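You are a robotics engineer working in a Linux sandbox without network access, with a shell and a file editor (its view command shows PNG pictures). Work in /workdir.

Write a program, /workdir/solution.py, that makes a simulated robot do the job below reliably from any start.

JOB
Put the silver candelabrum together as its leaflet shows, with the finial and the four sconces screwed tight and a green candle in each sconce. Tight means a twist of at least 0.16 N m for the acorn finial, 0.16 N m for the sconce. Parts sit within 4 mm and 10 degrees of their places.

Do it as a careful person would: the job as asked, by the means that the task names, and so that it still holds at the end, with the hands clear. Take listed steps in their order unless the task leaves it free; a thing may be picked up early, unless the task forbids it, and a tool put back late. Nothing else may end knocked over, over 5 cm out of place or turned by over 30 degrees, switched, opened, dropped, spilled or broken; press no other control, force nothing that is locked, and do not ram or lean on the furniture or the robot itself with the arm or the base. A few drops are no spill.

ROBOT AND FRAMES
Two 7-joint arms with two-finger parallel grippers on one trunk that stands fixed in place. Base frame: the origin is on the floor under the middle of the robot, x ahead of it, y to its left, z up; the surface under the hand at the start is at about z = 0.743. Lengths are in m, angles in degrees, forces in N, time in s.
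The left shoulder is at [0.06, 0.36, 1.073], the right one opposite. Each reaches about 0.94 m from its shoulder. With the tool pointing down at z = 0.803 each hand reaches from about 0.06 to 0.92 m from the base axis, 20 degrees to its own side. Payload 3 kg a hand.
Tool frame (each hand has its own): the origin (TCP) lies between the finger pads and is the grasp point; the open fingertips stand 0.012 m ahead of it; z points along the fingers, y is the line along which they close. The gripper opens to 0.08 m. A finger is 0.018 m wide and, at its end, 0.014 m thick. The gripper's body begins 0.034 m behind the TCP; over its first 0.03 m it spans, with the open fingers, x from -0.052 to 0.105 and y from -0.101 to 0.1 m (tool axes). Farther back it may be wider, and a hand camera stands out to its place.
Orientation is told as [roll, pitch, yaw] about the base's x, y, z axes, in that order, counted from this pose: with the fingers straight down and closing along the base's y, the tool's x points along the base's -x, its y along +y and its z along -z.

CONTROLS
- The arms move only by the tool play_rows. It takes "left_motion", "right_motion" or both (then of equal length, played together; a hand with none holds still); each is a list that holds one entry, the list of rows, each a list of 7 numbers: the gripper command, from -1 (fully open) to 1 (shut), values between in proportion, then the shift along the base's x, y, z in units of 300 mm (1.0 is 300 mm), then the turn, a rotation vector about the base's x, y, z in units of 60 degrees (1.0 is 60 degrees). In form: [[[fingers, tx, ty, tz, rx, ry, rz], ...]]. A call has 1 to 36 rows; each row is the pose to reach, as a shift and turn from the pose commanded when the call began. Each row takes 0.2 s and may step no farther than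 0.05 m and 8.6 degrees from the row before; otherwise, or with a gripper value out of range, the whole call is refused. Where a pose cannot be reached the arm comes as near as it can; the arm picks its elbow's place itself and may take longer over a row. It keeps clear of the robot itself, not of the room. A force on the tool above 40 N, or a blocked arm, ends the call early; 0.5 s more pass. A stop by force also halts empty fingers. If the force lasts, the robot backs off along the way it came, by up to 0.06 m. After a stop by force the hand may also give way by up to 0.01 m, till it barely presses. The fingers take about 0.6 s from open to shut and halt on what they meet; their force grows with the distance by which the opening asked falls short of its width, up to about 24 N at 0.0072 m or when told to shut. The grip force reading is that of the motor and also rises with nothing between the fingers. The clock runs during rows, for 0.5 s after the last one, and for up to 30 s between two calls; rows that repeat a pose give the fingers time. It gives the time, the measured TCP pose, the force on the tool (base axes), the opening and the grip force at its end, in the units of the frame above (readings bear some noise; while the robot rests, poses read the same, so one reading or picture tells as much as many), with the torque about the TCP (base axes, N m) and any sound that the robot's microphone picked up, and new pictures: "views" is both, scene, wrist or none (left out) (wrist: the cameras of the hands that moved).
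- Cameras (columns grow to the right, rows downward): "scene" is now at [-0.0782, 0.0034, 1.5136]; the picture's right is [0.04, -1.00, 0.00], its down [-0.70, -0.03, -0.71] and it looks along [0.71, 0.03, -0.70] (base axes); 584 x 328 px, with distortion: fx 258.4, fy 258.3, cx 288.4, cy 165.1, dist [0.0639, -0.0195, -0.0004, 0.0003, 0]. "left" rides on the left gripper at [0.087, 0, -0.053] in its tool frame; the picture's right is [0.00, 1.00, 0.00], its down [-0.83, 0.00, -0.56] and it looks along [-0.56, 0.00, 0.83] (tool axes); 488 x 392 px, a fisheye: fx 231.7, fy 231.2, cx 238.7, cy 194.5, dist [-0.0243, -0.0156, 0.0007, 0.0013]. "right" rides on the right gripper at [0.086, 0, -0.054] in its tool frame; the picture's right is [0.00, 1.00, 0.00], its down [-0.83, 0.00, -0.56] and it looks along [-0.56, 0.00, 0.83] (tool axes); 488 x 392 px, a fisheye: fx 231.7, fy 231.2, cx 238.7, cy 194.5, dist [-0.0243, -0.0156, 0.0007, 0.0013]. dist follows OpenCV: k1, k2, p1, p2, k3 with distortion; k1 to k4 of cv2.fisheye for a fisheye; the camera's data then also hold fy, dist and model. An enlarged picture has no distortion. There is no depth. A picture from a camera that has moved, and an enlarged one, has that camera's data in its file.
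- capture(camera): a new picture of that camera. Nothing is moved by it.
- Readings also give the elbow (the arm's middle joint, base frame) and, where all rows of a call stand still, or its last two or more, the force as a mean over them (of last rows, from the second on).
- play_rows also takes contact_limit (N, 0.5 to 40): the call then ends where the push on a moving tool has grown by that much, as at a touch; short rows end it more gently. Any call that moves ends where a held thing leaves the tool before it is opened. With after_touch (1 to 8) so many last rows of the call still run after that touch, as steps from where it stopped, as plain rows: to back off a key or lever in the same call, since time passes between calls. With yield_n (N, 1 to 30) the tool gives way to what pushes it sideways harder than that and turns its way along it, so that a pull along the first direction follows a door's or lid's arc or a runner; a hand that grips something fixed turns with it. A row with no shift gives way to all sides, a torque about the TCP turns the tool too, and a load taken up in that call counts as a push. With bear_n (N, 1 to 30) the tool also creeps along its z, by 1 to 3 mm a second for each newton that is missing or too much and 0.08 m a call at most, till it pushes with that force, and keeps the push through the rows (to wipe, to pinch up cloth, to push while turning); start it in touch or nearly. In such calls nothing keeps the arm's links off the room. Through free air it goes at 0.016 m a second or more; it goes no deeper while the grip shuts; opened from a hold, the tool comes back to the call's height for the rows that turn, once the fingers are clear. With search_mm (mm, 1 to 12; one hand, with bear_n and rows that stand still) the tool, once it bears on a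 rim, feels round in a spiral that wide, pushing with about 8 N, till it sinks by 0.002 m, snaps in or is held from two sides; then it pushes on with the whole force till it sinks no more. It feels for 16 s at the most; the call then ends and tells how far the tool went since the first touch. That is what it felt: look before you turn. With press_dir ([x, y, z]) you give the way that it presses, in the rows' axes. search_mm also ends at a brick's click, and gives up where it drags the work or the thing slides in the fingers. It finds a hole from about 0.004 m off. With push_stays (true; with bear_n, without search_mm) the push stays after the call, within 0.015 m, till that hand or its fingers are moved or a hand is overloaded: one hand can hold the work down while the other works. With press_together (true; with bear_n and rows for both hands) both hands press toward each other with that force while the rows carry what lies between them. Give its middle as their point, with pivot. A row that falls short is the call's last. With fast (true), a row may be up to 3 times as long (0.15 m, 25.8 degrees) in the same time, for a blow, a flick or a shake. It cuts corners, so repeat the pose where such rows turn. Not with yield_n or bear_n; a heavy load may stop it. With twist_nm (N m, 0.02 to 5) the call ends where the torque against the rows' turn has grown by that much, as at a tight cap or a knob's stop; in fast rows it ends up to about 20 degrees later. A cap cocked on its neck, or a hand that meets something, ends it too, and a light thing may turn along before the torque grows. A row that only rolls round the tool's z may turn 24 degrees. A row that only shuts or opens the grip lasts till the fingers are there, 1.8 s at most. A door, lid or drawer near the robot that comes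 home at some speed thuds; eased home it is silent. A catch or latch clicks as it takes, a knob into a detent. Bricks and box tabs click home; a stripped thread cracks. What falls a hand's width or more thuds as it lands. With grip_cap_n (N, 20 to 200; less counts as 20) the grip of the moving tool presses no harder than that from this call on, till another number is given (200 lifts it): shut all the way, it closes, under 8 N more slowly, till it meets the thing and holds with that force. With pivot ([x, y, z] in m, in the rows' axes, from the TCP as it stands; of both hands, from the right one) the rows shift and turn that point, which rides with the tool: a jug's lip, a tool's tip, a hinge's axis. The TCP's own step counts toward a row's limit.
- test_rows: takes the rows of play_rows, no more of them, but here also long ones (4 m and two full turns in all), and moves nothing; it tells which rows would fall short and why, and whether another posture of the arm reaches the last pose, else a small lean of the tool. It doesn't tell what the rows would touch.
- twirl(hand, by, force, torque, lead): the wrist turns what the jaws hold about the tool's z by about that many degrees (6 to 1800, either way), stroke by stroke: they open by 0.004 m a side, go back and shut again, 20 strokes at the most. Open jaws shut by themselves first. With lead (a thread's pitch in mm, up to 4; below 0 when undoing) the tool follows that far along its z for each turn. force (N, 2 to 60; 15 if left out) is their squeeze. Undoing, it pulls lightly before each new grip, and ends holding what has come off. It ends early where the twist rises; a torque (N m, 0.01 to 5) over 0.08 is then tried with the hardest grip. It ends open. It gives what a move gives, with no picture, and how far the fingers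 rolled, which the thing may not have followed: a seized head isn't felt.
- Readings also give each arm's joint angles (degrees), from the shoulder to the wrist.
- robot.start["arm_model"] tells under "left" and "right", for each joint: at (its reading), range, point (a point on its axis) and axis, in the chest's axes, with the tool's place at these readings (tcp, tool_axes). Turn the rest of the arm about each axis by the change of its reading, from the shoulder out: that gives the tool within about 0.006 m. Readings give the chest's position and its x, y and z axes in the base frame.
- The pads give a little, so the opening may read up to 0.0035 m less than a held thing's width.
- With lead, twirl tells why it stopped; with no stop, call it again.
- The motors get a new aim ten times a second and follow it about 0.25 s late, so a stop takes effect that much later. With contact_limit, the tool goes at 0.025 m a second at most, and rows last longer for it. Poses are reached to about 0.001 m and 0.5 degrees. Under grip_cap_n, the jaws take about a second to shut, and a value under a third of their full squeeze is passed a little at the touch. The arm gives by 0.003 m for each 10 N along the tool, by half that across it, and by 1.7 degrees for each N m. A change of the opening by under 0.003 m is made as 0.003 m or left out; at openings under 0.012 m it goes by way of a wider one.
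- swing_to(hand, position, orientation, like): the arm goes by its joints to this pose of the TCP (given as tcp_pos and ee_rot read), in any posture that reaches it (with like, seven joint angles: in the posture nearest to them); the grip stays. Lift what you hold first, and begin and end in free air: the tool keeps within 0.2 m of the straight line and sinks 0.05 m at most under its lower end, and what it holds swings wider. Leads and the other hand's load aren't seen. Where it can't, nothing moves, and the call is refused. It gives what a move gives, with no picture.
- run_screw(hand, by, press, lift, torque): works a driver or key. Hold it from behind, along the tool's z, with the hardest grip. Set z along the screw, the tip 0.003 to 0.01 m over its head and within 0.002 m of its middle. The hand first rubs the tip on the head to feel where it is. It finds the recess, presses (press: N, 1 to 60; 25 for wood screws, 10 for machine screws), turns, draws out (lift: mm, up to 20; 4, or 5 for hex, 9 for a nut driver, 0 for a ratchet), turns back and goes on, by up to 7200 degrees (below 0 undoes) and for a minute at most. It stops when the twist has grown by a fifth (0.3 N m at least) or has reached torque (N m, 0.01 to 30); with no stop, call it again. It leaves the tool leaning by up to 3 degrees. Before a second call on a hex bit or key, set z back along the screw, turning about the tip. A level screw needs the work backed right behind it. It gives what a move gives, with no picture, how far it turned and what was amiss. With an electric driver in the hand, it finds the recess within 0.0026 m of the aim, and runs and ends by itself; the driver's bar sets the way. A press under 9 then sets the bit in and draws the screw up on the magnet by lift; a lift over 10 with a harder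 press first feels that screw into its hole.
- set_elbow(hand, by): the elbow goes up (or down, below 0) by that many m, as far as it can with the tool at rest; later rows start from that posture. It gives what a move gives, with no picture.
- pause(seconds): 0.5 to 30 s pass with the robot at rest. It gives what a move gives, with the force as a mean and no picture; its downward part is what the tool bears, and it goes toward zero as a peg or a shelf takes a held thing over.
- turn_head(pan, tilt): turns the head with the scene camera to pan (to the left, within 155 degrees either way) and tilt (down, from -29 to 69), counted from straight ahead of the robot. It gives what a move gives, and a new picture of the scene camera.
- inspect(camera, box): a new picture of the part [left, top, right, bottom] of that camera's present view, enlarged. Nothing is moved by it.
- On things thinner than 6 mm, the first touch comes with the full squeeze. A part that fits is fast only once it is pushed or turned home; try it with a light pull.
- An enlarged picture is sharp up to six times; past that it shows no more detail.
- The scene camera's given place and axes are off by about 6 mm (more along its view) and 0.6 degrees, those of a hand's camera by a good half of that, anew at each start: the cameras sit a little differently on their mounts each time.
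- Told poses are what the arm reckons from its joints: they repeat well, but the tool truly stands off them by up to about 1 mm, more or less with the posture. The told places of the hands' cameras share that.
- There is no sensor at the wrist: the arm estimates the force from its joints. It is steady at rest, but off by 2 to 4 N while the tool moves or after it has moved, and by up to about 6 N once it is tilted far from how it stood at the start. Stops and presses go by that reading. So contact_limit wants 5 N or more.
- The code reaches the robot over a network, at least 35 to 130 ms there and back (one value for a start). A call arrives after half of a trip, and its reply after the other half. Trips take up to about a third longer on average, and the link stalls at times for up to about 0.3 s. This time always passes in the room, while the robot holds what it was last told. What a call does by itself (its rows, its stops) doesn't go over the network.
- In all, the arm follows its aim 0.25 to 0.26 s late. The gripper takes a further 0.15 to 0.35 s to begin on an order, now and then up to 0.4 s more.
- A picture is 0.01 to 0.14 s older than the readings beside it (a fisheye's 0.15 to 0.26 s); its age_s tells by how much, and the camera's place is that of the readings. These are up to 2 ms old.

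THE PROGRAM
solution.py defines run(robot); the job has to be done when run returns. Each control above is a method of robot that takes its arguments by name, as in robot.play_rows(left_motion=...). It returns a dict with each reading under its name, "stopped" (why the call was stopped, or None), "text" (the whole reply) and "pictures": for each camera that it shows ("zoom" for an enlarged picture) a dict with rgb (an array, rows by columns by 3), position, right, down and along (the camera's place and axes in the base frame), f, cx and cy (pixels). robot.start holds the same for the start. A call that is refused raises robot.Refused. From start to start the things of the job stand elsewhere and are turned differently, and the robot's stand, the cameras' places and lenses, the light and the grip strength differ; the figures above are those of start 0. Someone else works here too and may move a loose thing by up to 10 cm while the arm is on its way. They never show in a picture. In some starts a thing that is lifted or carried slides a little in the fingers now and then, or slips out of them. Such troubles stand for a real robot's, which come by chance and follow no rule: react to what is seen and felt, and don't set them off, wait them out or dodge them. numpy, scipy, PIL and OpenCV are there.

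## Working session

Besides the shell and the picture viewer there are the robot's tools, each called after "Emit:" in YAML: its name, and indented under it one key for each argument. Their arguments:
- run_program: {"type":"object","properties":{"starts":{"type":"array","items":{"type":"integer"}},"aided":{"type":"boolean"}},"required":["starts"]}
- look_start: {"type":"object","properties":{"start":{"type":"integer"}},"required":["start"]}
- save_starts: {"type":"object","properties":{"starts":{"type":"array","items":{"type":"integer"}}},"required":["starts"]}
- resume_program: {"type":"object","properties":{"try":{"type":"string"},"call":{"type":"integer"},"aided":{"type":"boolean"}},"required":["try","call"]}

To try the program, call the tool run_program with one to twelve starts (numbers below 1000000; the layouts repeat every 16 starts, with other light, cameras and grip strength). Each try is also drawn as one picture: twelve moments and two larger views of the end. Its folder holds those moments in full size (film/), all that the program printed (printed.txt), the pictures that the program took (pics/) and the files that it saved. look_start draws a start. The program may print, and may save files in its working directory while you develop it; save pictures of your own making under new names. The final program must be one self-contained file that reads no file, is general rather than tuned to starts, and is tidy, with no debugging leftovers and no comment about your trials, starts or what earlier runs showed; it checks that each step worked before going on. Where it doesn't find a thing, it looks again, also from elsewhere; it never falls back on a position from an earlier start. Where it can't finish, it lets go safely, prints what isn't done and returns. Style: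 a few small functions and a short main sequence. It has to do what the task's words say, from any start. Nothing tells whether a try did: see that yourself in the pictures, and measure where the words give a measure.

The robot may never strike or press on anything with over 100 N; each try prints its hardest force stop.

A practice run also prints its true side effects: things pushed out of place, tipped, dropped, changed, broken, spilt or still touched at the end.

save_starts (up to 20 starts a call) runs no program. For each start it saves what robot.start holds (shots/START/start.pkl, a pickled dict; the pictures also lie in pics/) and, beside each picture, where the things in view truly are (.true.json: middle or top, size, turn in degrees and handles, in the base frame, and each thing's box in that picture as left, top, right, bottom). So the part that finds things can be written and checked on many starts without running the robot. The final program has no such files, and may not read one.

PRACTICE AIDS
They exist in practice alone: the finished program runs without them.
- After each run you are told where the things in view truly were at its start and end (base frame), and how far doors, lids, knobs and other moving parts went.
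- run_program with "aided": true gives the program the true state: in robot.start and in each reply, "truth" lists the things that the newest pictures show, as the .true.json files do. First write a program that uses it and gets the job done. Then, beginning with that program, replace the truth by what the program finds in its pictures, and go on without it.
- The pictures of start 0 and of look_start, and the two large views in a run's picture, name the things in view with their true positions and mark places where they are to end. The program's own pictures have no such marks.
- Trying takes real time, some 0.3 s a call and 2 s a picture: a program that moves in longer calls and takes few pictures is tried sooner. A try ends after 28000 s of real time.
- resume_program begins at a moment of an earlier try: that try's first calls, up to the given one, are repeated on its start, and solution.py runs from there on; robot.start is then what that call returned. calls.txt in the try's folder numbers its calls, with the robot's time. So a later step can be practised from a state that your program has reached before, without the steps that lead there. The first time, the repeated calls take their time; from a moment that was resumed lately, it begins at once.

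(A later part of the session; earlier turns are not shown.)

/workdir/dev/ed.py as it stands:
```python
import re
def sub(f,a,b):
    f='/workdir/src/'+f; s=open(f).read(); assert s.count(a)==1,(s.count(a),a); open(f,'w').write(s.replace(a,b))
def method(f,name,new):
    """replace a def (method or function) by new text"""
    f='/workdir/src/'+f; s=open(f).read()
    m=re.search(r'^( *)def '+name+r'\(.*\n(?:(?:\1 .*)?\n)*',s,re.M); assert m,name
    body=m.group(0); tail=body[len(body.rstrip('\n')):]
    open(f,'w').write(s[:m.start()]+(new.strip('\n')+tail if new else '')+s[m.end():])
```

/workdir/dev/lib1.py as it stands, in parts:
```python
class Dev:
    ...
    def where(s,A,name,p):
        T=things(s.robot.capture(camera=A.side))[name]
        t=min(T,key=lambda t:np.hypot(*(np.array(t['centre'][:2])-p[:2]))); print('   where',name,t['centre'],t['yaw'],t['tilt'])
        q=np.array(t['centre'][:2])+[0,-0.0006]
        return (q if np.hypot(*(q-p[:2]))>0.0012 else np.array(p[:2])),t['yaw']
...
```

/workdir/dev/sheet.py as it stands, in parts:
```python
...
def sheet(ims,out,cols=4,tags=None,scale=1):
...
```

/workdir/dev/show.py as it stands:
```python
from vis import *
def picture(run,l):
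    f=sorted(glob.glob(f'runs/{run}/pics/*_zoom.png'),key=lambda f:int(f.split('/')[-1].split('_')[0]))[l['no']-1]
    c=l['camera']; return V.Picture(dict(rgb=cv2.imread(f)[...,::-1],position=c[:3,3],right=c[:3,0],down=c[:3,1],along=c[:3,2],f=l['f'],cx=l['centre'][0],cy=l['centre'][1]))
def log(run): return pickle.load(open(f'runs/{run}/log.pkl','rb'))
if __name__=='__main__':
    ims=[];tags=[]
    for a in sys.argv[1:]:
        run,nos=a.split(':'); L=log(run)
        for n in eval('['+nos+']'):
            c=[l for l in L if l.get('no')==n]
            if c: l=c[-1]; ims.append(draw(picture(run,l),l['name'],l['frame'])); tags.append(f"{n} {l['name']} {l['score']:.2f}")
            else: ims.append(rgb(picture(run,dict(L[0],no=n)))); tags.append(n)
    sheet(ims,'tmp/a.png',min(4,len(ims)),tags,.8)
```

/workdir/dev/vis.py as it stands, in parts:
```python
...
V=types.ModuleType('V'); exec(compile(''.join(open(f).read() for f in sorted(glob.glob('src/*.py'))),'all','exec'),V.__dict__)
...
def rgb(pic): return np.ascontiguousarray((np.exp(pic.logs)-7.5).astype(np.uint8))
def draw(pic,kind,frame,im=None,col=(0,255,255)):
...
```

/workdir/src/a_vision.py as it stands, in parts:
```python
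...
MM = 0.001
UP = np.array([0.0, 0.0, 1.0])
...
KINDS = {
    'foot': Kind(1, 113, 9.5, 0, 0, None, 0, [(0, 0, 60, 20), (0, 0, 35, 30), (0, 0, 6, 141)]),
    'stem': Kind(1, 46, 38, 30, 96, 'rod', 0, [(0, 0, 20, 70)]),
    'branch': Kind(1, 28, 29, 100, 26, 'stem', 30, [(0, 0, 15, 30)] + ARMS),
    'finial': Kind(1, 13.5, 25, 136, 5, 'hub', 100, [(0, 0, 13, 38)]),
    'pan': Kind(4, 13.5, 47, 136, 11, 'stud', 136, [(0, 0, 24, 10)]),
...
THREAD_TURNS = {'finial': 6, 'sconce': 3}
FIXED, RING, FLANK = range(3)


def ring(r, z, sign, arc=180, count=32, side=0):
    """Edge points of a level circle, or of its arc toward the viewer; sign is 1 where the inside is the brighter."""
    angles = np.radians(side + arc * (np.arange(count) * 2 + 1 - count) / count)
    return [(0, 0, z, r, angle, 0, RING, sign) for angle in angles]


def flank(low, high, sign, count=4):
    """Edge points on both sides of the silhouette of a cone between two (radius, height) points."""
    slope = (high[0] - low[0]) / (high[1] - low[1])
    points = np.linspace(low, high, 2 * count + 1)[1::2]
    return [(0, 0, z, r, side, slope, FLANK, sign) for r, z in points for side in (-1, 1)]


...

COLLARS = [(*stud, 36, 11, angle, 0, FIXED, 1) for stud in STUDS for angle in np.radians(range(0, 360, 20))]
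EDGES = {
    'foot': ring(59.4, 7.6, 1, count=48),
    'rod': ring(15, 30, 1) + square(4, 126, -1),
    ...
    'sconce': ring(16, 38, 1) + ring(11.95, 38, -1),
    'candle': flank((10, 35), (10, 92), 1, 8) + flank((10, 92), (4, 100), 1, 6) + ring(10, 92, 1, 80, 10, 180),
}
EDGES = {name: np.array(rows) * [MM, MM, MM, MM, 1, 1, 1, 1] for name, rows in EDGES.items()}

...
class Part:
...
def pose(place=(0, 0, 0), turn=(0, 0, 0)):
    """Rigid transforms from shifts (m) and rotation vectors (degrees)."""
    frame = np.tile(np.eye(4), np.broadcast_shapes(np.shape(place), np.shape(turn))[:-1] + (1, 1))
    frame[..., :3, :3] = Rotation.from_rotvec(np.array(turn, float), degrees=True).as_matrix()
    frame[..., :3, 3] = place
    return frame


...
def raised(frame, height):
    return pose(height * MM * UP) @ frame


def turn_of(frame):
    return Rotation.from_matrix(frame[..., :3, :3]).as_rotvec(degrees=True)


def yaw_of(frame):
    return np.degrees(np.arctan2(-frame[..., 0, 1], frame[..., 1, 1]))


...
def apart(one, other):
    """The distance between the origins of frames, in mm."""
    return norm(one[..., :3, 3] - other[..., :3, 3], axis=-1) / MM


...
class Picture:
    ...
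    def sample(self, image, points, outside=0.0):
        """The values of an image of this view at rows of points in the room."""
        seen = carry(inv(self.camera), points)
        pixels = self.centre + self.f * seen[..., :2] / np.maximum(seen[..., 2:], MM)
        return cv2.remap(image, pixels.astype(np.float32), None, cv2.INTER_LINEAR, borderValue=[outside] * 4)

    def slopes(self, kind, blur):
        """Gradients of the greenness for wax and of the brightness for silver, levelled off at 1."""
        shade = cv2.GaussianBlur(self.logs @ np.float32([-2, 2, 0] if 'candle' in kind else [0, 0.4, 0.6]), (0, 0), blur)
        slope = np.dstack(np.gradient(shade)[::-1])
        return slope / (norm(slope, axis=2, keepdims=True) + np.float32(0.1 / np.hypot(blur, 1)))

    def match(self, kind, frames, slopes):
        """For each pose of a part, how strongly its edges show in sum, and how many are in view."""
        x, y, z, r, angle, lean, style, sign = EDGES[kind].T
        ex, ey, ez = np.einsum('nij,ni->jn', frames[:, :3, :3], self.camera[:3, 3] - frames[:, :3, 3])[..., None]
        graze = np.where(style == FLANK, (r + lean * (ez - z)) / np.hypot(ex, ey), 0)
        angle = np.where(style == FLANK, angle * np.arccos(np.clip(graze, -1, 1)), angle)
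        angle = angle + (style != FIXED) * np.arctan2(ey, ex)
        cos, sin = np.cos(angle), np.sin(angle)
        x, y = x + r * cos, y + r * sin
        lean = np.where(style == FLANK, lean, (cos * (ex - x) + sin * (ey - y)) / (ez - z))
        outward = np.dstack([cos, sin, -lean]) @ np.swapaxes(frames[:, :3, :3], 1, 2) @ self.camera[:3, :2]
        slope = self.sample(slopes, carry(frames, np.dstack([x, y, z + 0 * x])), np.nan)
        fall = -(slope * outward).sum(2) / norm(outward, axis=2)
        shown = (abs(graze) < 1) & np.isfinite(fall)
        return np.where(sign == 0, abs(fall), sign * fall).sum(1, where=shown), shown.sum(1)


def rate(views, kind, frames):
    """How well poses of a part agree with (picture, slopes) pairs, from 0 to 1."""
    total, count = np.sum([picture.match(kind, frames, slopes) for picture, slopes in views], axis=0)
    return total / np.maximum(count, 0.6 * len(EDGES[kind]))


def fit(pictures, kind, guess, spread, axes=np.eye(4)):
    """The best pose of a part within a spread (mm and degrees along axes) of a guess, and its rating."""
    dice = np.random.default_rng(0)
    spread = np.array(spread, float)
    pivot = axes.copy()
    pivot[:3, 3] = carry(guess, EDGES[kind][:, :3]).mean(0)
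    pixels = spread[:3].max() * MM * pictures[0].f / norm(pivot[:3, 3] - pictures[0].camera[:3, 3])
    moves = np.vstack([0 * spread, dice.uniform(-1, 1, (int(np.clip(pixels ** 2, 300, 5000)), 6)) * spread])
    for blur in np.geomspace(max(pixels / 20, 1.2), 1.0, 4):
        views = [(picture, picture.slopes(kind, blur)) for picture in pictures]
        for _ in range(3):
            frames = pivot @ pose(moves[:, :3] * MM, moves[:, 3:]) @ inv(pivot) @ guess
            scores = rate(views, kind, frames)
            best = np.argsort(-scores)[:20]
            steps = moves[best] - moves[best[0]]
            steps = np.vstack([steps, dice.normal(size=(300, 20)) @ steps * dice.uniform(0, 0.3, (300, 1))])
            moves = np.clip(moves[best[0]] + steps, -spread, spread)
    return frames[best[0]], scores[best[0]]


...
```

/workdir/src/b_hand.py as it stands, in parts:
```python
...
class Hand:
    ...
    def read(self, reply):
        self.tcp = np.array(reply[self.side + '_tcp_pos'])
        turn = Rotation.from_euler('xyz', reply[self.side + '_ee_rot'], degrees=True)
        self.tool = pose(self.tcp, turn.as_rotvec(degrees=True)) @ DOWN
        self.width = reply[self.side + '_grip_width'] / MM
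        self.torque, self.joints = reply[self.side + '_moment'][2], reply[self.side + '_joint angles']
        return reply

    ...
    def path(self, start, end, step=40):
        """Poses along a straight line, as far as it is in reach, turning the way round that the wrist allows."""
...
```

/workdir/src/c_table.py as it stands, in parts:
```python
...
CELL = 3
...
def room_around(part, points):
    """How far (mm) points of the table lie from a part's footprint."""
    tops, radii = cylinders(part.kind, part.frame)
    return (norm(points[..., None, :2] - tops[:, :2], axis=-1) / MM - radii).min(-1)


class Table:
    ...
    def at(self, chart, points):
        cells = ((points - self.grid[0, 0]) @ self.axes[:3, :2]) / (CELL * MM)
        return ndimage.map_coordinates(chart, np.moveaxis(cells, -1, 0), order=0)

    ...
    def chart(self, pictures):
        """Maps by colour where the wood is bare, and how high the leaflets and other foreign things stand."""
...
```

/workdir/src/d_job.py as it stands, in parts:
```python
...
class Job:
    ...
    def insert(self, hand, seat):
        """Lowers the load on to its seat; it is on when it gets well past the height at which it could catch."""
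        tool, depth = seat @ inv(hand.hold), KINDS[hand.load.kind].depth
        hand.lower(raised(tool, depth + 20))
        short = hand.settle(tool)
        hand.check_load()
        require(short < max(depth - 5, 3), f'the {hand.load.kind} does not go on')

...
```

Emit:
run_program:
  starts: [7,8,9]
  aided: true

```text
start 7: the program ran to its end; ended at 536 s after 293 calls; force stops 0; side effects: none; picture: runs/020_start7/film.png
truly, at the start (base frame, m): candelabrum foot middle [0.774, 0.027, 0.816], turned -107.0 degrees; baluster stem middle [0.634, 0.063, 0.78], turned -59.0 degrees; four-armed branch middle [0.831, 0.248, 0.767], turned -97.0 degrees; drip pan middle [0.627, -0.077, 0.75], turned -97.0 degrees; green candle middle [0.603, -0.226, 0.8], turned -96.0 degrees; drip pan middle [0.698, -0.081, 0.75], turned -93.0 degrees; green candle middle [0.663, -0.232, 0.8], turned -96.0 degrees; drip pan middle [0.789, -0.096, 0.75], turned -94.0 degrees; green candle middle [0.722, -0.238, 0.8], turned -96.0 degrees; drip pan middle [0.865, -0.101, 0.75], turned -102.0 degrees; green candle middle [0.782, -0.245, 0.8], turned -96.0 degrees; acorn finial middle [0.726, 0.14, 0.764], turned -124.0 degrees; sconce middle [0.558, -0.069, 0.764], turned -125.0 degrees; sconce middle [0.586, -0.136, 0.764], turned -89.0 degrees; sconce middle [0.704, -0.14, 0.764], turned -76.0 degrees; sconce middle [0.823, -0.166, 0.764], turned -84.0 degrees
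truly, at the end (base frame, m): candelabrum foot middle [0.606, -0.532, 0.816], turned -153.0 degrees; baluster stem middle [0.58, 0.067, 0.78], turned -50.0 degrees; four-armed branch middle [0.647, 0.244, 0.767], turned -50.0 degrees; drip pan middle [0.637, -0.005, 0.75], turned -78.0 degrees; green candle middle [0.603, -0.226, 0.8], turned -96.0 degrees; drip pan middle [0.698, -0.081, 0.75], turned -93.0 degrees; green candle middle [0.663, -0.232, 0.8], turned -96.0 degrees; drip pan middle [0.725, 0.04, 0.75], turned -81.0 degrees; green candle middle [0.694, -0.842, 0.755], turned 158.0 degrees; drip pan middle [0.865, -0.101, 0.75], turned -102.0 degrees; green candle middle [0.755, -0.312, 0.795], turned -94.0 degrees; acorn finial middle [0.676, 0.15, 0.764], turned -94.0 degrees; sconce middle [0.548, -0.055, 0.764], turned -120.0 degrees; sconce middle [0.549, -0.133, 0.76], turned 158.0 degrees; sconce middle [0.704, -0.14, 0.764], turned -76.0 degrees; sconce middle [0.823, -0.166, 0.764], turned -84.0 degrees

start 8: the program ran to its end; ended at 568 s after 305 calls; force stops 0; side effects: none; picture: runs/020_start8/film.png
truly, at the start (base frame, m): candelabrum foot middle [0.795, 0.034, 0.808], turned -123.0 degrees; baluster stem middle [0.693, 0.169, 0.773], turned -109.0 degrees; four-armed branch middle [0.828, 0.243, 0.76], turned -86.0 degrees; drip pan middle [0.638, -0.002, 0.743], turned -95.0 degrees; green candle middle [0.583, -0.227, 0.793], turned -102.0 degrees; drip pan middle [0.715, -0.098, 0.743], turned -89.0 degrees; green candle middle [0.642, -0.239, 0.793], turned -102.0 degrees; drip pan middle [0.792, -0.093, 0.743], turned -94.0 degrees; green candle middle [0.701, -0.252, 0.793], turned -102.0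 degrees; drip pan middle [0.857, -0.097, 0.743], turned -95.0 degrees; green candle middle [0.759, -0.265, 0.793], turned -102.0 degrees; acorn finial middle [0.637, 0.193, 0.757], turned -126.0 degrees; sconce middle [0.643, -0.149, 0.757], turned -77.0 degrees; sconce middle [0.705, -0.169, 0.757], turned -82.0 degrees; sconce middle [0.776, -0.163, 0.757], turned -95.0 degrees; sconce middle [0.839, -0.159, 0.757], turned -64.0 degrees
truly, at the end (base frame, m): candelabrum foot middle [0.612, -0.513, 0.808], turned -166.0 degrees; baluster stem middle [0.772, 0.045, 0.773], turned -95.0 degrees; four-armed branch middle [0.706, 0.179, 0.76], turned -88.0 degrees; drip pan middle [0.611, -0.001, 0.743], turned -95.0 degrees; green candle middle [0.583, -0.227, 0.793], turned -102.0 degrees; drip pan middle [0.692, -0.061, 0.743], turned -88.0 degrees; green candle middle [0.642, -0.239, 0.793], turned -102.0 degrees; drip pan middle [0.792, -0.093, 0.743], turned -94.0 degrees; green candle middle [0.776, -0.329, 0.788], turned -111.0 degrees; drip pan middle [0.857, -0.097, 0.743], turned -95.0 degrees; green candle middle [0.545, -0.782, 0.788], turned -148.0 degrees; acorn finial middle [0.55, 0.217, 0.75], turned -155.0 degrees; sconce middle [0.578, -0.13, 0.752], turned -127.0 degrees; sconce middle [0.705, -0.169, 0.757], turned -82.0 degrees; sconce middle [0.707, -0.786, 0.757], turned -141.0 degrees; sconce middle [0.839, -0.159, 0.757], turned -64.0 degrees

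start 9: the program ran to its end; ended at 523 s after 280 calls; force stops 0; side effects: cdl stem was dropped, not set down; cdl sconce0 was dropped, not set down; cdl branch was dropped, not set down; picture: runs/020_start9/film.png
truly, at the start (base frame, m): candelabrum foot middle [0.712, 0.018, 0.805], turned -96.0 degrees; baluster stem middle [0.672, 0.164, 0.769], turned -80.0 degrees; four-armed branch middle [0.817, 0.206, 0.757], turned -101.0 degrees; drip pan middle [0.613, -0.093, 0.739], turned -128.0 degrees; green candle middle [0.546, -0.305, 0.789], turned -78.0 degrees; drip pan middle [0.7, -0.112, 0.739], turned -96.0 degrees; green candle middle [0.605, -0.292, 0.789], turned -78.0 degrees; drip pan middle [0.77, -0.131, 0.739], turned -89.0 degrees; green candle middle [0.663, -0.28, 0.789], turned -78.0 degrees; drip pan middle [0.851, -0.011, 0.739], turned -131.0 degrees; green candle middle [0.722, -0.267, 0.789], turned -78.0 degrees; acorn finial middle [0.605, 0.178, 0.753], turned -132.0 degrees; sconce middle [0.578, -0.168, 0.753], turned -98.0 degrees; sconce middle [0.673, -0.175, 0.753], turned -94.0 degrees; sconce middle [0.777, -0.196, 0.753], turned -87.0 degrees; sconce middle [0.828, -0.21, 0.753], turned -82.0 degrees
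truly, at the end (base frame, m): candelabrum foot middle [0.575, -0.589, 0.805], turned -141.0 degrees; baluster stem middle [0.686, 0.04, 0.769], turned -87.0 degrees; four-armed branch middle [0.723, 0.16, 0.757], turned -98.0 degrees; drip pan middle [0.59, -0.058, 0.739], turned -118.0 degrees; green candle middle [0.544, -0.301, 0.789], turned -73.0 degrees; drip pan middle [0.69, -0.066, 0.739], turned -92.0 degrees; green candle middle [0.601, -0.284, 0.789], turned -73.0 degrees; drip pan middle [0.77, -0.131, 0.739], turned -89.0 degrees; green candle middle [0.834, -0.293, 0.784], turned -77.0 degrees; drip pan middle [0.851, -0.011, 0.739], turned -131.0 degrees; green candle middle [0.717, -0.249, 0.789], turned -74.0 degrees; acorn finial middle [0.547, 0.044, 0.753], turned -130.0 degrees; sconce middle [0.546, -0.18, 0.753], turned -113.0 degrees; sconce middle [0.673, -0.175, 0.753], turned -94.0 degrees; sconce middle [0.777, -0.196, 0.753], turned -87.0 degrees; sconce middle [0.73, -0.353, 0.749], turned 76.0 degrees
```

```bash
cd /workdir && for s in 7 8 9; do echo == $s; grep -e DROP -e MISHAP -e HEARD -e 'left the' runs/020_start$s/trace.txt | sed "s/{'name.*'size'//" | cut -c1-170; done; python3 - <<'EOF'
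import sys; sys.path.insert(0,'dev')
from show import *
ims=[];tags=[]
for s in (7,8,9):
    run=f'020_start{s}'; D=[l for l in log(run) if l.get('by')=='DROP']
    for i,l in enumerate(D):
        if l['it']['tilt']>20 and i%3: ims.append(rgb(picture(run,l))); tags.append(f"{s} {l['no']} {l['it']['tilt']}")
sheet(ims,'tmp/a.png',4,tags,.7)
EOF
```

```text
== 7
[58 124s]   HEARD thud
[67 136s] DROP 18 stem [ 0.  1. 34.] : [0.039, 0.039, 0.07], 'yaw': -50.0, 'tilt': 0, 'foot_top_z': [0.745, 0.815]}
[82 166s]   HEARD thud
[93 184s] DROP 22 branch [ 0. -2. 21.] : [0.142, 0.142, 0.05], 'yaw': -50.0, 'tilt': 0, 'foot_top_z': [0.742, 0.792]}
[122 240s] DROP 26 finial [-82.  52.  18.] : [0.026, 0.025, 0.038], 'yaw': -94.0, 'tilt': 0, 'foot_top_z': [0.745, 0.783]}
[137 269s]   HEARD thud
[148 287s] DROP 30 pan [-1.  1.  4.] : [0.048, 0.048, 0.01], 'yaw': -81.0, 'tilt': 0, 'foot_top_z': [0.745, 0.755]}
[163 316s]   HEARD thud
[173 335s] DROP 34 pan [-0.  0.  4.] : [0.048, 0.048, 0.01], 'yaw': -78.0, 'tilt': 0, 'foot_top_z': [0.745, 0.755]}
[186 360s]   HEARD thud
[195 374s] DROP 38 sconce [-0.  1. 18.] : [0.03, 0.029, 0.038], 'yaw': -120.0, 'tilt': 0, 'foot_top_z': [0.745, 0.783]}
[222 423s] DROP 42 sconce [-5. 19. 14.] : [0.03, 0.029, 0.038], 'yaw': 158.0, 'tilt': 89, 'foot_top_z': [0.74, 0.779]}
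[237 449s]   HEARD thud
[248 465s] DROP 46 candle [ 0.  1. 49.] : [0.02, 0.019, 0.1], 'yaw': -94.0, 'tilt': 0, 'foot_top_z': [0.745, 0.845]}
[266 496s]   HEARD thud
[276 511s] DROP 50 candle [-21. -56.   9.] : [0.02, 0.019, 0.1], 'yaw': 158.0, 'tilt': 90, 'foot_top_z': [0.742, 0.768]}
== 8
[59 126s]   HEARD thud
[70 141s] DROP 18 stem [-1.  0. 34.] : [0.039, 0.039, 0.07], 'yaw': -95.0, 'tilt': 0, 'foot_top_z': [0.738, 0.808]}
[85 173s]   HEARD thud
[96 192s] DROP 22 branch [-8. -1. 21.] : [0.142, 0.142, 0.05], 'yaw': -88.0, 'tilt': 0, 'foot_top_z': [0.735, 0.785]}
[127 251s] DROP 26 finial [-24.  23.  11.] : [0.026, 0.025, 0.038], 'yaw': -155.0, 'tilt': 90, 'foot_top_z': [0.738, 0.763]}
[141 278s]   HEARD thud
[155 305s] DROP 30 pan [0. 2. 4.] : [0.048, 0.048, 0.01], 'yaw': -95.0, 'tilt': 0, 'foot_top_z': [0.738, 0.748]}
[169 330s]   HEARD thud
[178 343s] DROP 34 pan [0. 1. 4.] : [0.048, 0.048, 0.01], 'yaw': -88.0, 'tilt': 0, 'foot_top_z': [0.738, 0.748]}
[195 379s]   HEARD thud
[206 397s] DROP 38 sconce [ 2.  1. 18.] : [0.03, 0.029, 0.038], 'yaw': -141.0, 'tilt': 0, 'foot_top_z': [0.738, 0.776]}
[234 448s] DROP 42 sconce [13. -6. 13.] : [0.03, 0.029, 0.038], 'yaw': -127.0, 'tilt': 89, 'foot_top_z': [0.733, 0.771]}
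[251 480s]   HEARD thud
[263 499s] DROP 46 candle [ 2.  2. 49.] : [0.02, 0.019, 0.1], 'yaw': -148.0, 'tilt': 0, 'foot_top_z': [0.738, 0.838]}
[277 524s]   HEARD thud
[286 542s] DROP 50 candle [ 0.  2. 49.] : [0.02, 0.019, 0.1], 'yaw': -111.0, 'tilt': 0, 'foot_top_z': [0.738, 0.838]}
== 9
[60 130s]   HEARD thud
[72 155s] DROP 18 stem [-1.  1. 34.] : [0.039, 0.039, 0.07], 'yaw': -87.0, 'tilt': 0, 'foot_top_z': [0.734, 0.804]}
[87 186s]   HEARD thud
[98 205s] DROP 22 branch [ 0. -1. 22.] : [0.142, 0.142, 0.05], 'yaw': -98.0, 'tilt': 0, 'foot_top_z': [0.732, 0.781]}
[124 252s] DROP 26 finial [-17.  11.  18.] : [0.026, 0.025, 0.038], 'yaw': -130.0, 'tilt': 0, 'foot_top_z': [0.734, 0.772]}
[138 277s]   HEARD thud
[147 289s] DROP 30 pan [0. 1. 4.] : [0.048, 0.048, 0.01], 'yaw': -118.0, 'tilt': 0, 'foot_top_z': [0.734, 0.744]}
[161 313s]   HEARD thud
[173 335s] DROP 34 pan [1. 0. 4.] : [0.048, 0.048, 0.01], 'yaw': -92.0, 'tilt': 0, 'foot_top_z': [0.734, 0.744]}
[187 360s]   HEARD thud
[198 386s] DROP 38 sconce [ 1.  2. 18.] : [0.03, 0.029, 0.038], 'yaw': -113.0, 'tilt': 0, 'foot_top_z': [0.734, 0.772]}
[226 433s] DROP 42 sconce [-56.  97.  18.] : [0.03, 0.029, 0.038], 'yaw': -87.0, 'tilt': 0, 'foot_top_z': [0.734, 0.772]}
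[231 443s] MISHAP the candle is not seen where it is expected
[252 474s]   HEARD thud
[263 498s] DROP 48 candle [ 1.  0. 49.] : [0.02, 0.019, 0.1], 'yaw': -77.0, 'tilt': 0, 'foot_top_z': [0.734, 0.834]}
```

View /workdir/tmp/a.png

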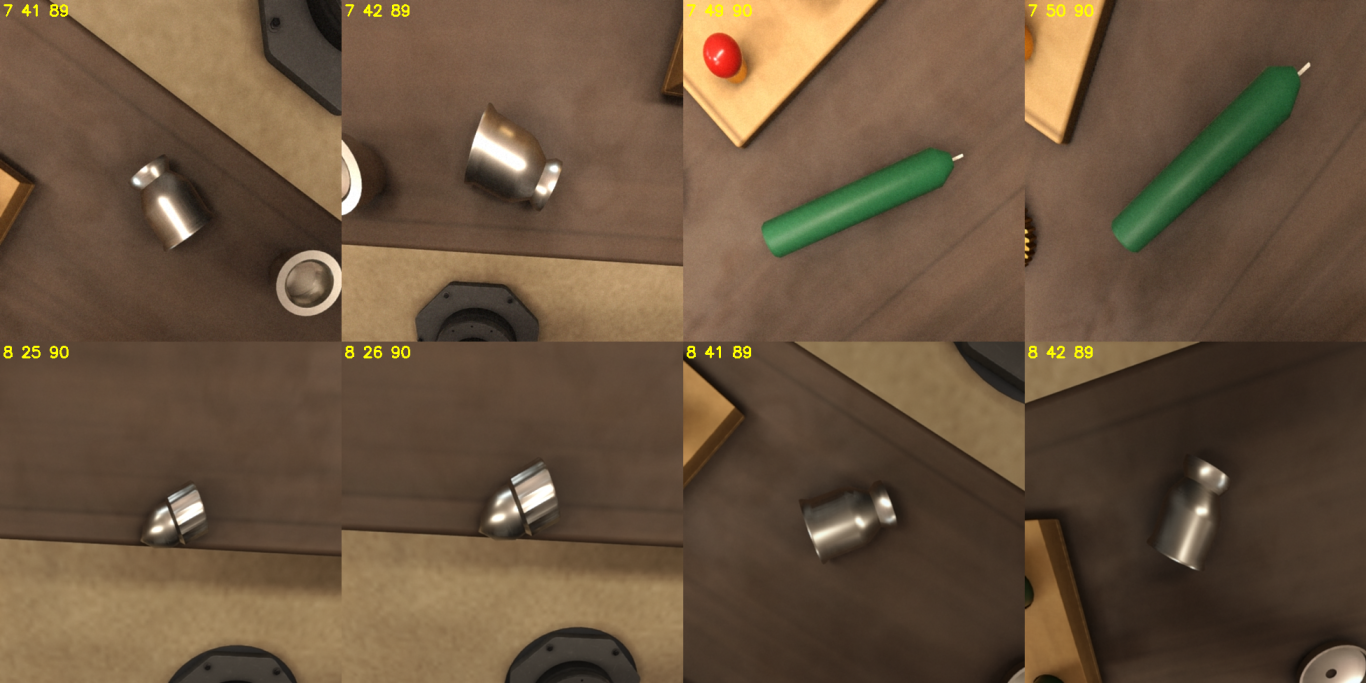

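```bash
cd /workdir && cat > tmp/e.py <<'EOF'
import sys; sys.path.insert(0,'dev')
from ed import *
sub('a_vision.py','''def ring(r, z, sign, arc=180, count=32, side=0):''','''def ring(r, z, sign, arc=180, count=32, side=0, lean=0):''')
sub('a_vision.py','(0, 0, z, r, angle, 0, RING, sign)','(0, 0, z, r, angle, lean, RING, sign)')
sub('a_vision.py','lean = np.where(style == FLANK, lean,','lean = np.where((style == FLANK) | (lean != 0), lean,')
sub('a_vision.py','''

COLLARS =''','''

def side_view(profile, sheen):
    """Edge points of a lying part: both ends, its silhouette and, on silver, the bright band along it."""
    points = ring(*profile[0], 1, 45, 6, lean=20) + ring(*profile[-1], 1, 45, 6, lean=-20)
    for low, high in zip(np.array(profile), np.array(profile[1:])):
        count = int(np.ceil(norm(high - low) ** 0.5 / 1.5))
        points += flank(low, high, not sheen, count) + (flank(low * [0.55, 1], high * [0.55, 1], 1, count) if sheen else [])
    return points


# (radius, height) along the parts that can topple, and the slope at which they lie.
PROFILES = {
    'stem': ([(14.5, 0), (9.5, 11), (13, 22), (17.5, 35), (19.6, 46), (17, 54), (10, 61), (14, 66), (14, 70)], 6),
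    'finial': ([(12.6, 0), (12.6, 14), (10.5, 16), (11, 22), (7, 32), (2, 37)], 0),
    'sconce': ([(10, 0), (11.5, 4), (8, 9), (13.5, 17), (14.5, 34), (15.5, 38)], 1),
    'candle': ([(10, 0), (10, 90), (4, 100)], 0),
}
COLLARS =''')
sub('a_vision.py',''' 80, 10, 180),
''',''' 80, 10, 180),
    **{'lying ' + kind: side_view(profile, kind != 'candle') for kind, (profile, _) in PROFILES.items()},
''')
sub('a_vision.py','''def turn_of(''','''def toppled(kind):
    """The pose of a part that lies with its middle over the origin."""
    profile, slope = PROFILES[kind]
    height = max(r * np.cos(np.radians(slope)) - z * np.sin(np.radians(slope)) for r, z in profile)
    return pose(np.array([-profile[-1][1] / 2, 0, height]) * MM, [0, 90 - slope, 0])


def turn_of(''')
EOF
python3 tmp/e.py
cat > dev/t5.py <<'EOF'
from show import *
ims=[];tags=[]
for s in (7,8,9):
    run=f'020_start{s}'; D=[l for l in log(run) if l.get('by')=='DROP']
    for i,l in enumerate(D):
        if l['it']['tilt']>20 and i%3:
            p=picture(run,l); k=l['name']; n='lying '+k; c=l['it']['centre']
            R=[V.fit([p],n,pose([c[0]+.004,c[1]-.004,l['level']],[0,0,y])@V.toppled(k),[12,12,0,0,0,20]) for y in range(0,360,30)]
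            f,sc=max(R,key=lambda r:r[1]); print(k,np.round([r[1] for r in R],2),((f@V.inv(V.toppled(k)))[:2,3]-c[:2]).round(4)*1e3)
            im=draw(p,n,f); m=100 if k!='candle' else 0
            ims.append(cv2.resize(im[m:488-m,m:488-m],(488,488))); tags.append(f"{s} {l['no']} {sc:.2f}")
sheet(ims,'tmp/a.png',4,tags,.75)
EOF
python3 dev/t5.py
```

```text
sconce [0.19 0.33 0.4  0.4  0.21 0.17 0.2  0.31 0.4  0.37 0.23 0.16] [ 0.2 -0.8]
sconce [0.19 0.29 0.36 0.34 0.18 0.14 0.17 0.26 0.34 0.31 0.18 0.16] [ 1.2 -1.8]
candle [0.15 0.19 0.61 0.55 0.12 0.12 0.14 0.28 0.79 0.65 0.11 0.15] [-1.3 -1. ]
candle [0.16 0.17 0.57 0.51 0.13 0.13 0.13 0.27 0.75 0.58 0.13 0.16] [-0.9 -0.8]
finial [0.26 0.26 0.26 0.34 0.42 0.35 0.25 0.24 0.27 0.36 0.36 0.31] [3.2 0.1]
finial [0.23 0.25 0.24 0.35 0.35 0.29 0.22 0.22 0.22 0.33 0.31 0.28] [ 0.  -1.9]
sconce [0.25 0.16 0.17 0.2  0.35 0.35 0.25 0.17 0.18 0.22 0.41 0.41] [ 0.5 -1. ]
sconce [0.27 0.17 0.17 0.19 0.37 0.37 0.27 0.18 0.18 0.21 0.41 0.41] [ 0.3 -0.8]
```

View /workdir/tmp/a.png

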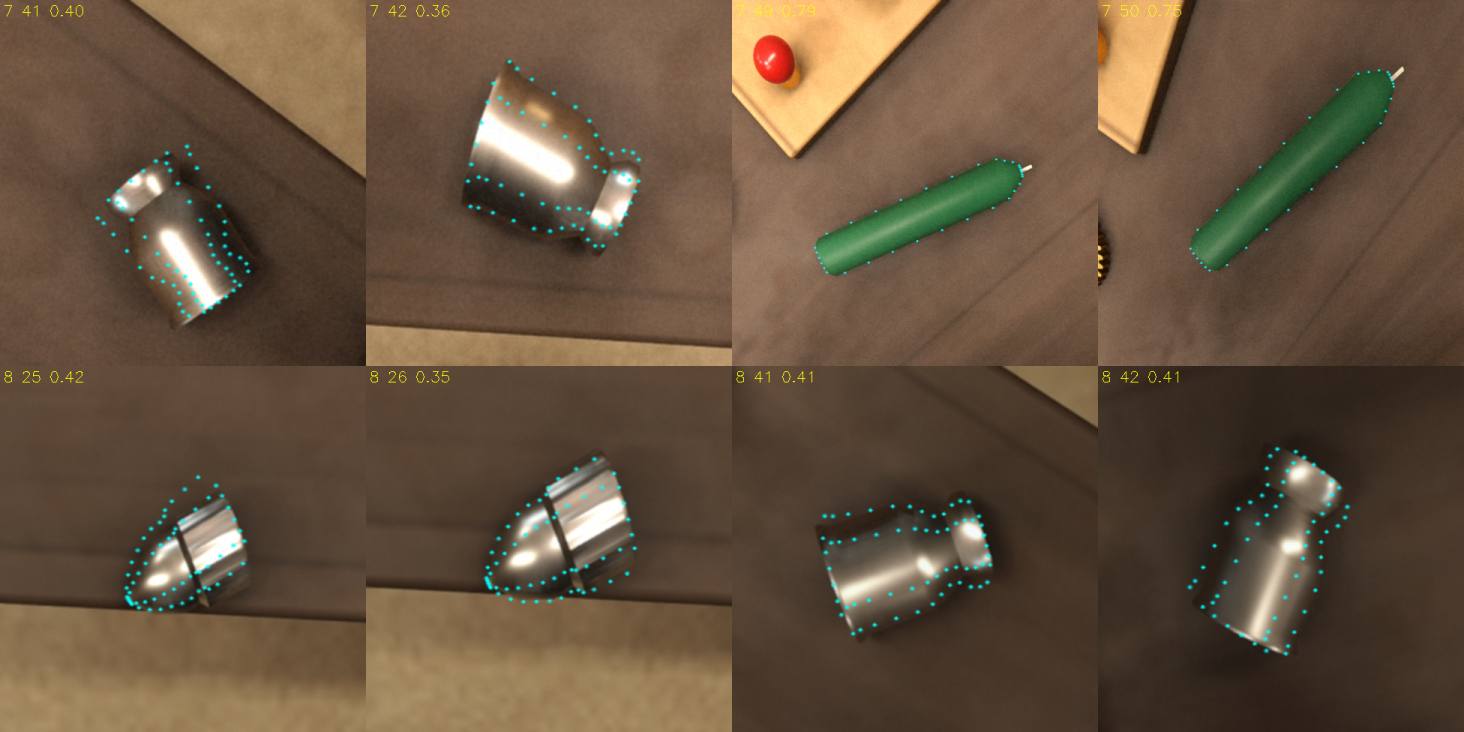

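```bash
cd /workdir && cat > tmp/e.py <<'EOF'
import sys,re; sys.path.insert(0,'dev')
from ed import *
method('a_vision.py','side_view','''
def patch(*profile):
    """Edge points around a bright stretch of a lying part, given by (radius, height) points."""
    points = ring(*profile[0], 1, 70, 6, lean=20) + ring(*profile[-1], 1, 70, 6, lean=-20)
    for low, high in zip(profile, profile[1:]):
        points += flank(low, high, 1, round((high[1] - low[1]) ** 0.5))
    return points
''')
s=open('src/a_vision.py').read()
s=re.sub(r'# \(radius, height\) along.*?\n}\n','',s,flags=re.S)
s=re.sub(r"    \*\*\{'lying.*\n","""    'lying stem': patch((9, 0), (6, 11), (11, 35), (12, 46), (9, 55)) + patch((9, 64), (9, 70)),
    'lying finial': patch((9, 0), (9, 14)) + patch((7, 17), (7, 23), (4, 33)),
    'lying sconce': patch((8, 0), (8, 7)) + patch((5, 13), (8, 20), (9, 38)),
    'lying candle': patch((10, 0), (10, 90), (4, 100)),
""",s)
s=s.replace("FIXED, RING, FLANK =","LYING = {'stem': (14.7, 84), 'finial': (12.6, 90), 'sconce': (14.3, 89), 'candle': (10, 90)}\nFIXED, RING, FLANK =")
open('src/a_vision.py','w').write(s)
method('a_vision.py','toppled','''
def toppled(kind):
    """The pose of a part that lies with its middle over the origin."""
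    height, tilt = LYING[kind]
    return pose(np.array([-KINDS[kind].bulk[0][3] / 2, 0, height]) * MM, [0, tilt, 0])
''')
sub('a_vision.py','''    pixels = spread[:3].max() * MM * pictures[0].f / norm(pivot[:3, 3] - pictures[0].camera[:3, 3])
''','''    scale = MM * pictures[0].f / norm(pivot[:3, 3] - pictures[0].camera[:3, 3])
    pixels, finest = spread[:3].max() * scale, max(1, SOFT * scale * ('lying' in kind))
''')
sub('a_vision.py','max(pixels / 20, 1.2), 1.0, 4','max(pixels / 20, 1.2 * finest), finest, 4')
EOF
python3 tmp/e.py; sed -i 's/^ims=\[\];tags=\[\]/ims=[];tags=[];V.SOFT=float(sys.argv[1])/' dev/t5.py; python3 dev/t5.py 1.3;  python3 dev/t5.py 0.8
```

```text
sconce [0.29 0.52 0.63 0.59 0.37 0.2  0.27 0.35 0.46 0.44 0.21 0.25] [ 2.9 -2.3]
sconce [0.21 0.46 0.58 0.54 0.33 0.15 0.17 0.27 0.41 0.38 0.2  0.21] [ 2.3 -1.3]
candle [0.12 0.24 0.73 0.7  0.13 0.09 0.11 0.3  0.84 0.81 0.09 0.11] [-2.5 -3.8]
candle [0.12 0.22 0.71 0.68 0.17 0.09 0.12 0.26 0.82 0.77 0.11 0.11] [-2.1 -3.7]
finial [0.41 0.4  0.26 0.6  0.65 0.46 0.24 0.36 0.34 0.47 0.49 0.4 ] [ 2.  -0.3]
finial [0.37 0.33 0.26 0.58 0.64 0.47 0.27 0.35 0.33 0.49 0.49 0.4 ] [ 2.1 -0.8]
sconce [0.41 0.29 0.29 0.33 0.43 0.43 0.35 0.29 0.28 0.4  0.6  0.6 ] [ 1.3 -0.2]
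sconce [0.4  0.31 0.33 0.33 0.43 0.43 0.31 0.3  0.26 0.41 0.54 0.55] [1.4 0.2]
sconce [0.25 0.46 0.56 0.51 0.33 0.17 0.23 0.3  0.42 0.38 0.2  0.2 ] [ 2.6 -2.1]
sconce [0.2  0.39 0.5  0.46 0.3  0.13 0.16 0.24 0.36 0.33 0.17 0.17] [ 2.5 -1.4]
candle [0.13 0.16 0.67 0.63 0.11 0.07 0.1  0.26 0.82 0.74 0.09 0.12] [-2.4 -3.8]
candle [0.13 0.14 0.65 0.61 0.15 0.09 0.12 0.22 0.79 0.68 0.09 0.11] [-2.1 -3.7]
finial [0.39 0.39 0.21 0.54 0.6  0.39 0.28 0.34 0.31 0.44 0.46 0.38] [ 2.  -0.3]
finial [0.35 0.32 0.24 0.5  0.59 0.4  0.26 0.33 0.3  0.45 0.46 0.36] [ 1.9 -0.7]
sconce [0.34 0.25 0.25 0.28 0.4  0.4  0.29 0.27 0.24 0.36 0.54 0.54] [ 1.6 -0.2]
sconce [0.35 0.27 0.3  0.27 0.36 0.36 0.26 0.27 0.22 0.36 0.45 0.45] [ 1.4 -0.1]
```

```bash
cd /workdir && sed -i 's/SOFT \* scale/1.3 * scale/' src/a_vision.py && cat > tmp/e.py <<'EOF'
import sys,re; sys.path.insert(0,'dev')
from ed import *
method('c_table.py','search','''
    def search(self, pictures, kind, count, lying=False):
        """The likeliest poses of so many parts of a kind beside the known parts, with their ratings."""
        doubt = np.maximum(ndimage.distance_transform_edt(~self.bare) * CELL - (30 if kind == 'candle' else 8), 0) / 150
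        step = 2 if lying else 1
        places = self.grid[::step, ::step][doubt[::step, ::step] < 0.2] + self.level * UP
        for part in self.parts:
            places = places[room_around(part, places) > 7]
        if lying:
            name, frames = 'lying ' + kind, (pose(places[:, None], np.outer(range(0, 360, 24), UP)) @ toppled(kind)).reshape(-1, 4, 4)
        else:
            name, frames = kind, raised(pose(places), 5 * (kind == 'candle'))
        views = [(picture, picture.slopes(name, 1.2 * step)) for picture in pictures]
        scores = np.concatenate([rate(views, name.replace('branch', 'hub'), some) for some in np.array_split(frames, 100)])
        scores -= self.at(doubt, frames[:, :3, 3])
        found = []
        for _ in range(count + 4):
            guess = frames[scores.argmax()]
            scores[apart(frames, guess) < 22] = -1
            frame, score = fit(pictures, name, guess, [4 * step, 4 * step, 0, 0, 0, 45 if kind == 'branch' else 20 * lying])
            found.append((frame, score - self.at(doubt, frame[None, :3, 3])[0]))
        return sorted(found, key=lambda hit: -hit[1])[:count]
''')
EOF
python3 tmp/e.py
cat > dev/t6.py <<'EOF'
from show import *
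ims=[]
for a in sys.argv[1:]:
    run,i=a.split(':'); c=[l for l in log(run) if l['name']=='chart'][int(i)]
    P=[picture(run,p) for p in c['pics']]; T=V.Table(V.yaw_of(c['axes'])); T.level=c['level']; T.chart(P); print(a)
    fm=lambda R:' '.join(f"{s:.2f}" for f,s in R)
    for k in ('foot', 'pan', 'sconce', 'stem','branch', 'candle', 'finial'):
        n=V.KINDS[k].count; R=T.search(P,k,n+1); print(' ',k,fm(R),end=' |')
        T.parts+=[V.Part(k,f) for f,s in R[:n] if s>.45]
    print()
    for k in V.LYING:
        t=time.time(); R=T.search(P,k,3,True); print('  L',k,fm(R),R[0][0][:2,3].round(2),end=' |')
    print(round(time.time()-t,1))
EOF
python3 dev/t6.py 020_start7:-1 020_start8:-1 020_start9:-1 020_start8:-2 > tmp/o1 & python3 dev/t6.py 016_start0:1 016_start2:1 016_start5:2 016_start6:0 >tmp/o2; wait; cat tmp/o1 tmp/o2
```

```text
020_start7:-1
  foot 0.60 0.30 |  pan 0.71 0.70 0.68 0.65 0.36 |  sconce 0.79 0.77 0.72 0.28 0.27 |  stem 0.83 0.44 |  branch 0.66 0.35 |  candle 0.74 0.73 0.73 0.50 0.43 |  finial 0.57 0.57 |
  L stem 0.42 0.42 0.38 [ 0.93 -0.06] |  L finial 0.41 0.40 0.37 [ 0.92 -0.41] |  L sconce 0.55 0.37 0.36 [ 0.54 -0.15] |  L candle 0.76 0.53 0.50 [ 0.68 -0.88] |6.3
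020_start8:-1
  foot 0.53 0.25 |  pan 0.72 0.71 0.70 0.65 0.41 |  sconce 0.79 0.71 0.67 0.22 0.22 |  stem 0.80 0.51 |  branch 0.68 0.40 |  candle 0.79 0.73 0.72 0.71 0.49 |  finial 0.56 0.56 |
  L stem 0.51 0.48 0.42 [ 0.96 -0.17] |  L finial 0.46 0.39 0.38 [0.56 0.2 ] |  L sconce 0.52 0.45 0.44 [ 0.57 -0.12] |  L candle 0.58 0.57 0.54 [ 0.98 -0.41] |5.0
020_start9:-1
  foot 0.48 0.26 |  pan 0.74 0.72 0.64 0.62 0.30 |  sconce 0.76 0.72 0.70 0.20 0.20 |  stem 0.80 0.45 |  branch 0.69 0.34 |  candle 0.76 0.76 0.74 0.73 0.54 |  finial 0.57 0.54 |
  L stem 0.37 0.35 0.35 [ 0.89 -0.19] |  L finial 0.47 0.42 0.32 [ 0.73 -0.35] |  L sconce 0.57 0.43 0.38 [ 0.71 -0.35] |  L candle 0.45 0.45 0.44 [ 1.   -0.61] |5.3
020_start8:-2
  foot 0.47 0.37 |  pan 0.76 0.72 0.72 0.66 0.42 |  sconce 0.79 0.73 0.72 0.24 0.24 |  stem 0.81 0.45 |  branch 0.68 0.28 |  candle 0.79 0.76 0.74 0.72 0.55 |  finial 0.56 0.53 |
  L stem 0.48 0.46 0.44 [ 0.96 -0.18] |  L finial 0.52 0.50 0.45 [ 0.98 -0.24] |  L sconce 0.50 0.41 0.38 [ 0.57 -0.12] |  L candle 0.61 0.61 0.58 [ 1.02 -0.54] |5.3
016_start0:1
  foot 0.58 0.32 |  pan 0.79 0.75 0.74 0.65 0.42 |  sconce 0.82 0.81 0.80 0.76 0.28 |  stem 0.64 0.43 |  branch 0.71 0.29 |  candle 0.80 0.77 0.77 0.75 0.42 |  finial 0.64 0.62 |
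  L stem 0.54 0.50 0.42 [0.67 0.09] |  L finial 0.37 0.37 0.37 [0.76 0.41] |  L sconce 0.41 0.40 0.39 [0.69 0.06] |  L candle 0.55 0.54 0.51 [ 1.08 -0.41] |6.2
016_start2:1
  foot 0.53 0.41 |  pan 0.77 0.75 0.73 0.70 0.41 |  sconce 0.79 0.77 0.76 0.70 0.29 |  stem 0.43 0.41 |  branch 0.67 0.32 |  candle 0.79 0.74 0.72 0.72 0.48 |  finial 0.57 0.56 |
  L stem 0.62 0.44 0.43 [0.68 0.2 ] |  L finial 0.52 0.40 0.38 [0.68 0.2 ] |  L sconce 0.47 0.45 0.43 [0.63 0.15] |  L candle 0.58 0.57 0.51 [ 1.06 -0.48] |5.4
016_start5:2
  foot 0.56 0.50 |  pan 0.77 0.74 0.72 0.65 0.39 |  sconce 0.81 0.78 0.71 0.67 0.33 |  stem 0.44 0.43 |  branch 0.67 0.33 |  candle 0.80 0.76 0.74 0.73 0.47 |  finial 0.60 0.60 |
  L stem 0.61 0.47 0.46 [0.6  0.23] |  L finial 0.48 0.41 0.37 [0.9  0.27] |  L sconce 0.51 0.48 0.45 [0.55 0.27] |  L candle 0.54 0.53 0.48 [ 1.08 -0.5 ] |5.3
016_start6:0
  foot 0.76 0.31 |  pan 0.78 0.77 0.71 0.70 0.37 |  sconce 0.76 0.75 0.74 0.71 0.20 |  stem 0.84 0.42 |  branch 0.70 0.33 |  candle 0.80 0.76 0.75 0.75 0.59 |  finial 0.57 0.57 |
  L stem 0.41 0.40 0.39 [ 0.81 -0.59] |  L finial 0.53 0.39 0.37 [ 0.89 -0.41] |  L sconce 0.42 0.40 0.37 [ 0.15 -1.  ] |  L candle 0.52 0.51 0.51 [ 0.28 -1.15] |5.1
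```

```bash
cd /workdir && cat > dev/t7.py <<'EOF'
from show import *
ims=[]
for a in sys.argv[1:]:
    run,i=a.split(':'); c=[l for l in log(run) if l['name']=='chart'][int(i)]
    P=[picture(run,p) for p in c['pics']]; T=V.Table(V.yaw_of(c['axes'])); T.level=c['level']; T.chart(P)
    G=T.grid+T.level*V.UP; S=np.array([p.sample(rgb(p).astype(np.float32),G,np.nan) for p in P]); d=np.array([np.linalg.norm(G-p.camera[:3,3],axis=2) for p in P]); d[np.isnan(S[...,0])]=9
    im=np.nan_to_num(np.take_along_axis(S,d.argmin(0)[None,...,None],0)[0]).astype(np.uint8); im=cv2.resize(im,None,fx=2.5,fy=2.5,interpolation=cv2.INTER_CUBIC)
    cv2.drawContours(im,cv2.findContours(cv2.resize(T.bare.astype(np.uint8),im.shape[1::-1]),cv2.RETR_LIST,cv2.CHAIN_APPROX_NONE)[0],-1,(0,255,0),1)
    px=lambda f:tuple((((f[:3,3]-T.grid[0,0])@T.axes[:3,:2])/.003*2.5).astype(int)[::-1].tolist())
    for k in ('foot', 'pan', 'sconce', 'stem','branch', 'candle'): T.parts+=[V.Part(k,f) for f,s in T.search(P,k,V.KINDS[k].count) if s>.45]
    for f,s in T.search(P,'finial',4): cv2.circle(im,px(f),12,(255,0,255),1); cv2.putText(im,f'{s:.2f}',px(f),0,.5,(255,255,0),1)
    ims.append(im)
cv2.imwrite('tmp/a.png',np.vstack(ims)[...,::-1])
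EOF
python3 dev/t7.py 020_start8:-1 016_start0:1
```

```text
(no output)
```

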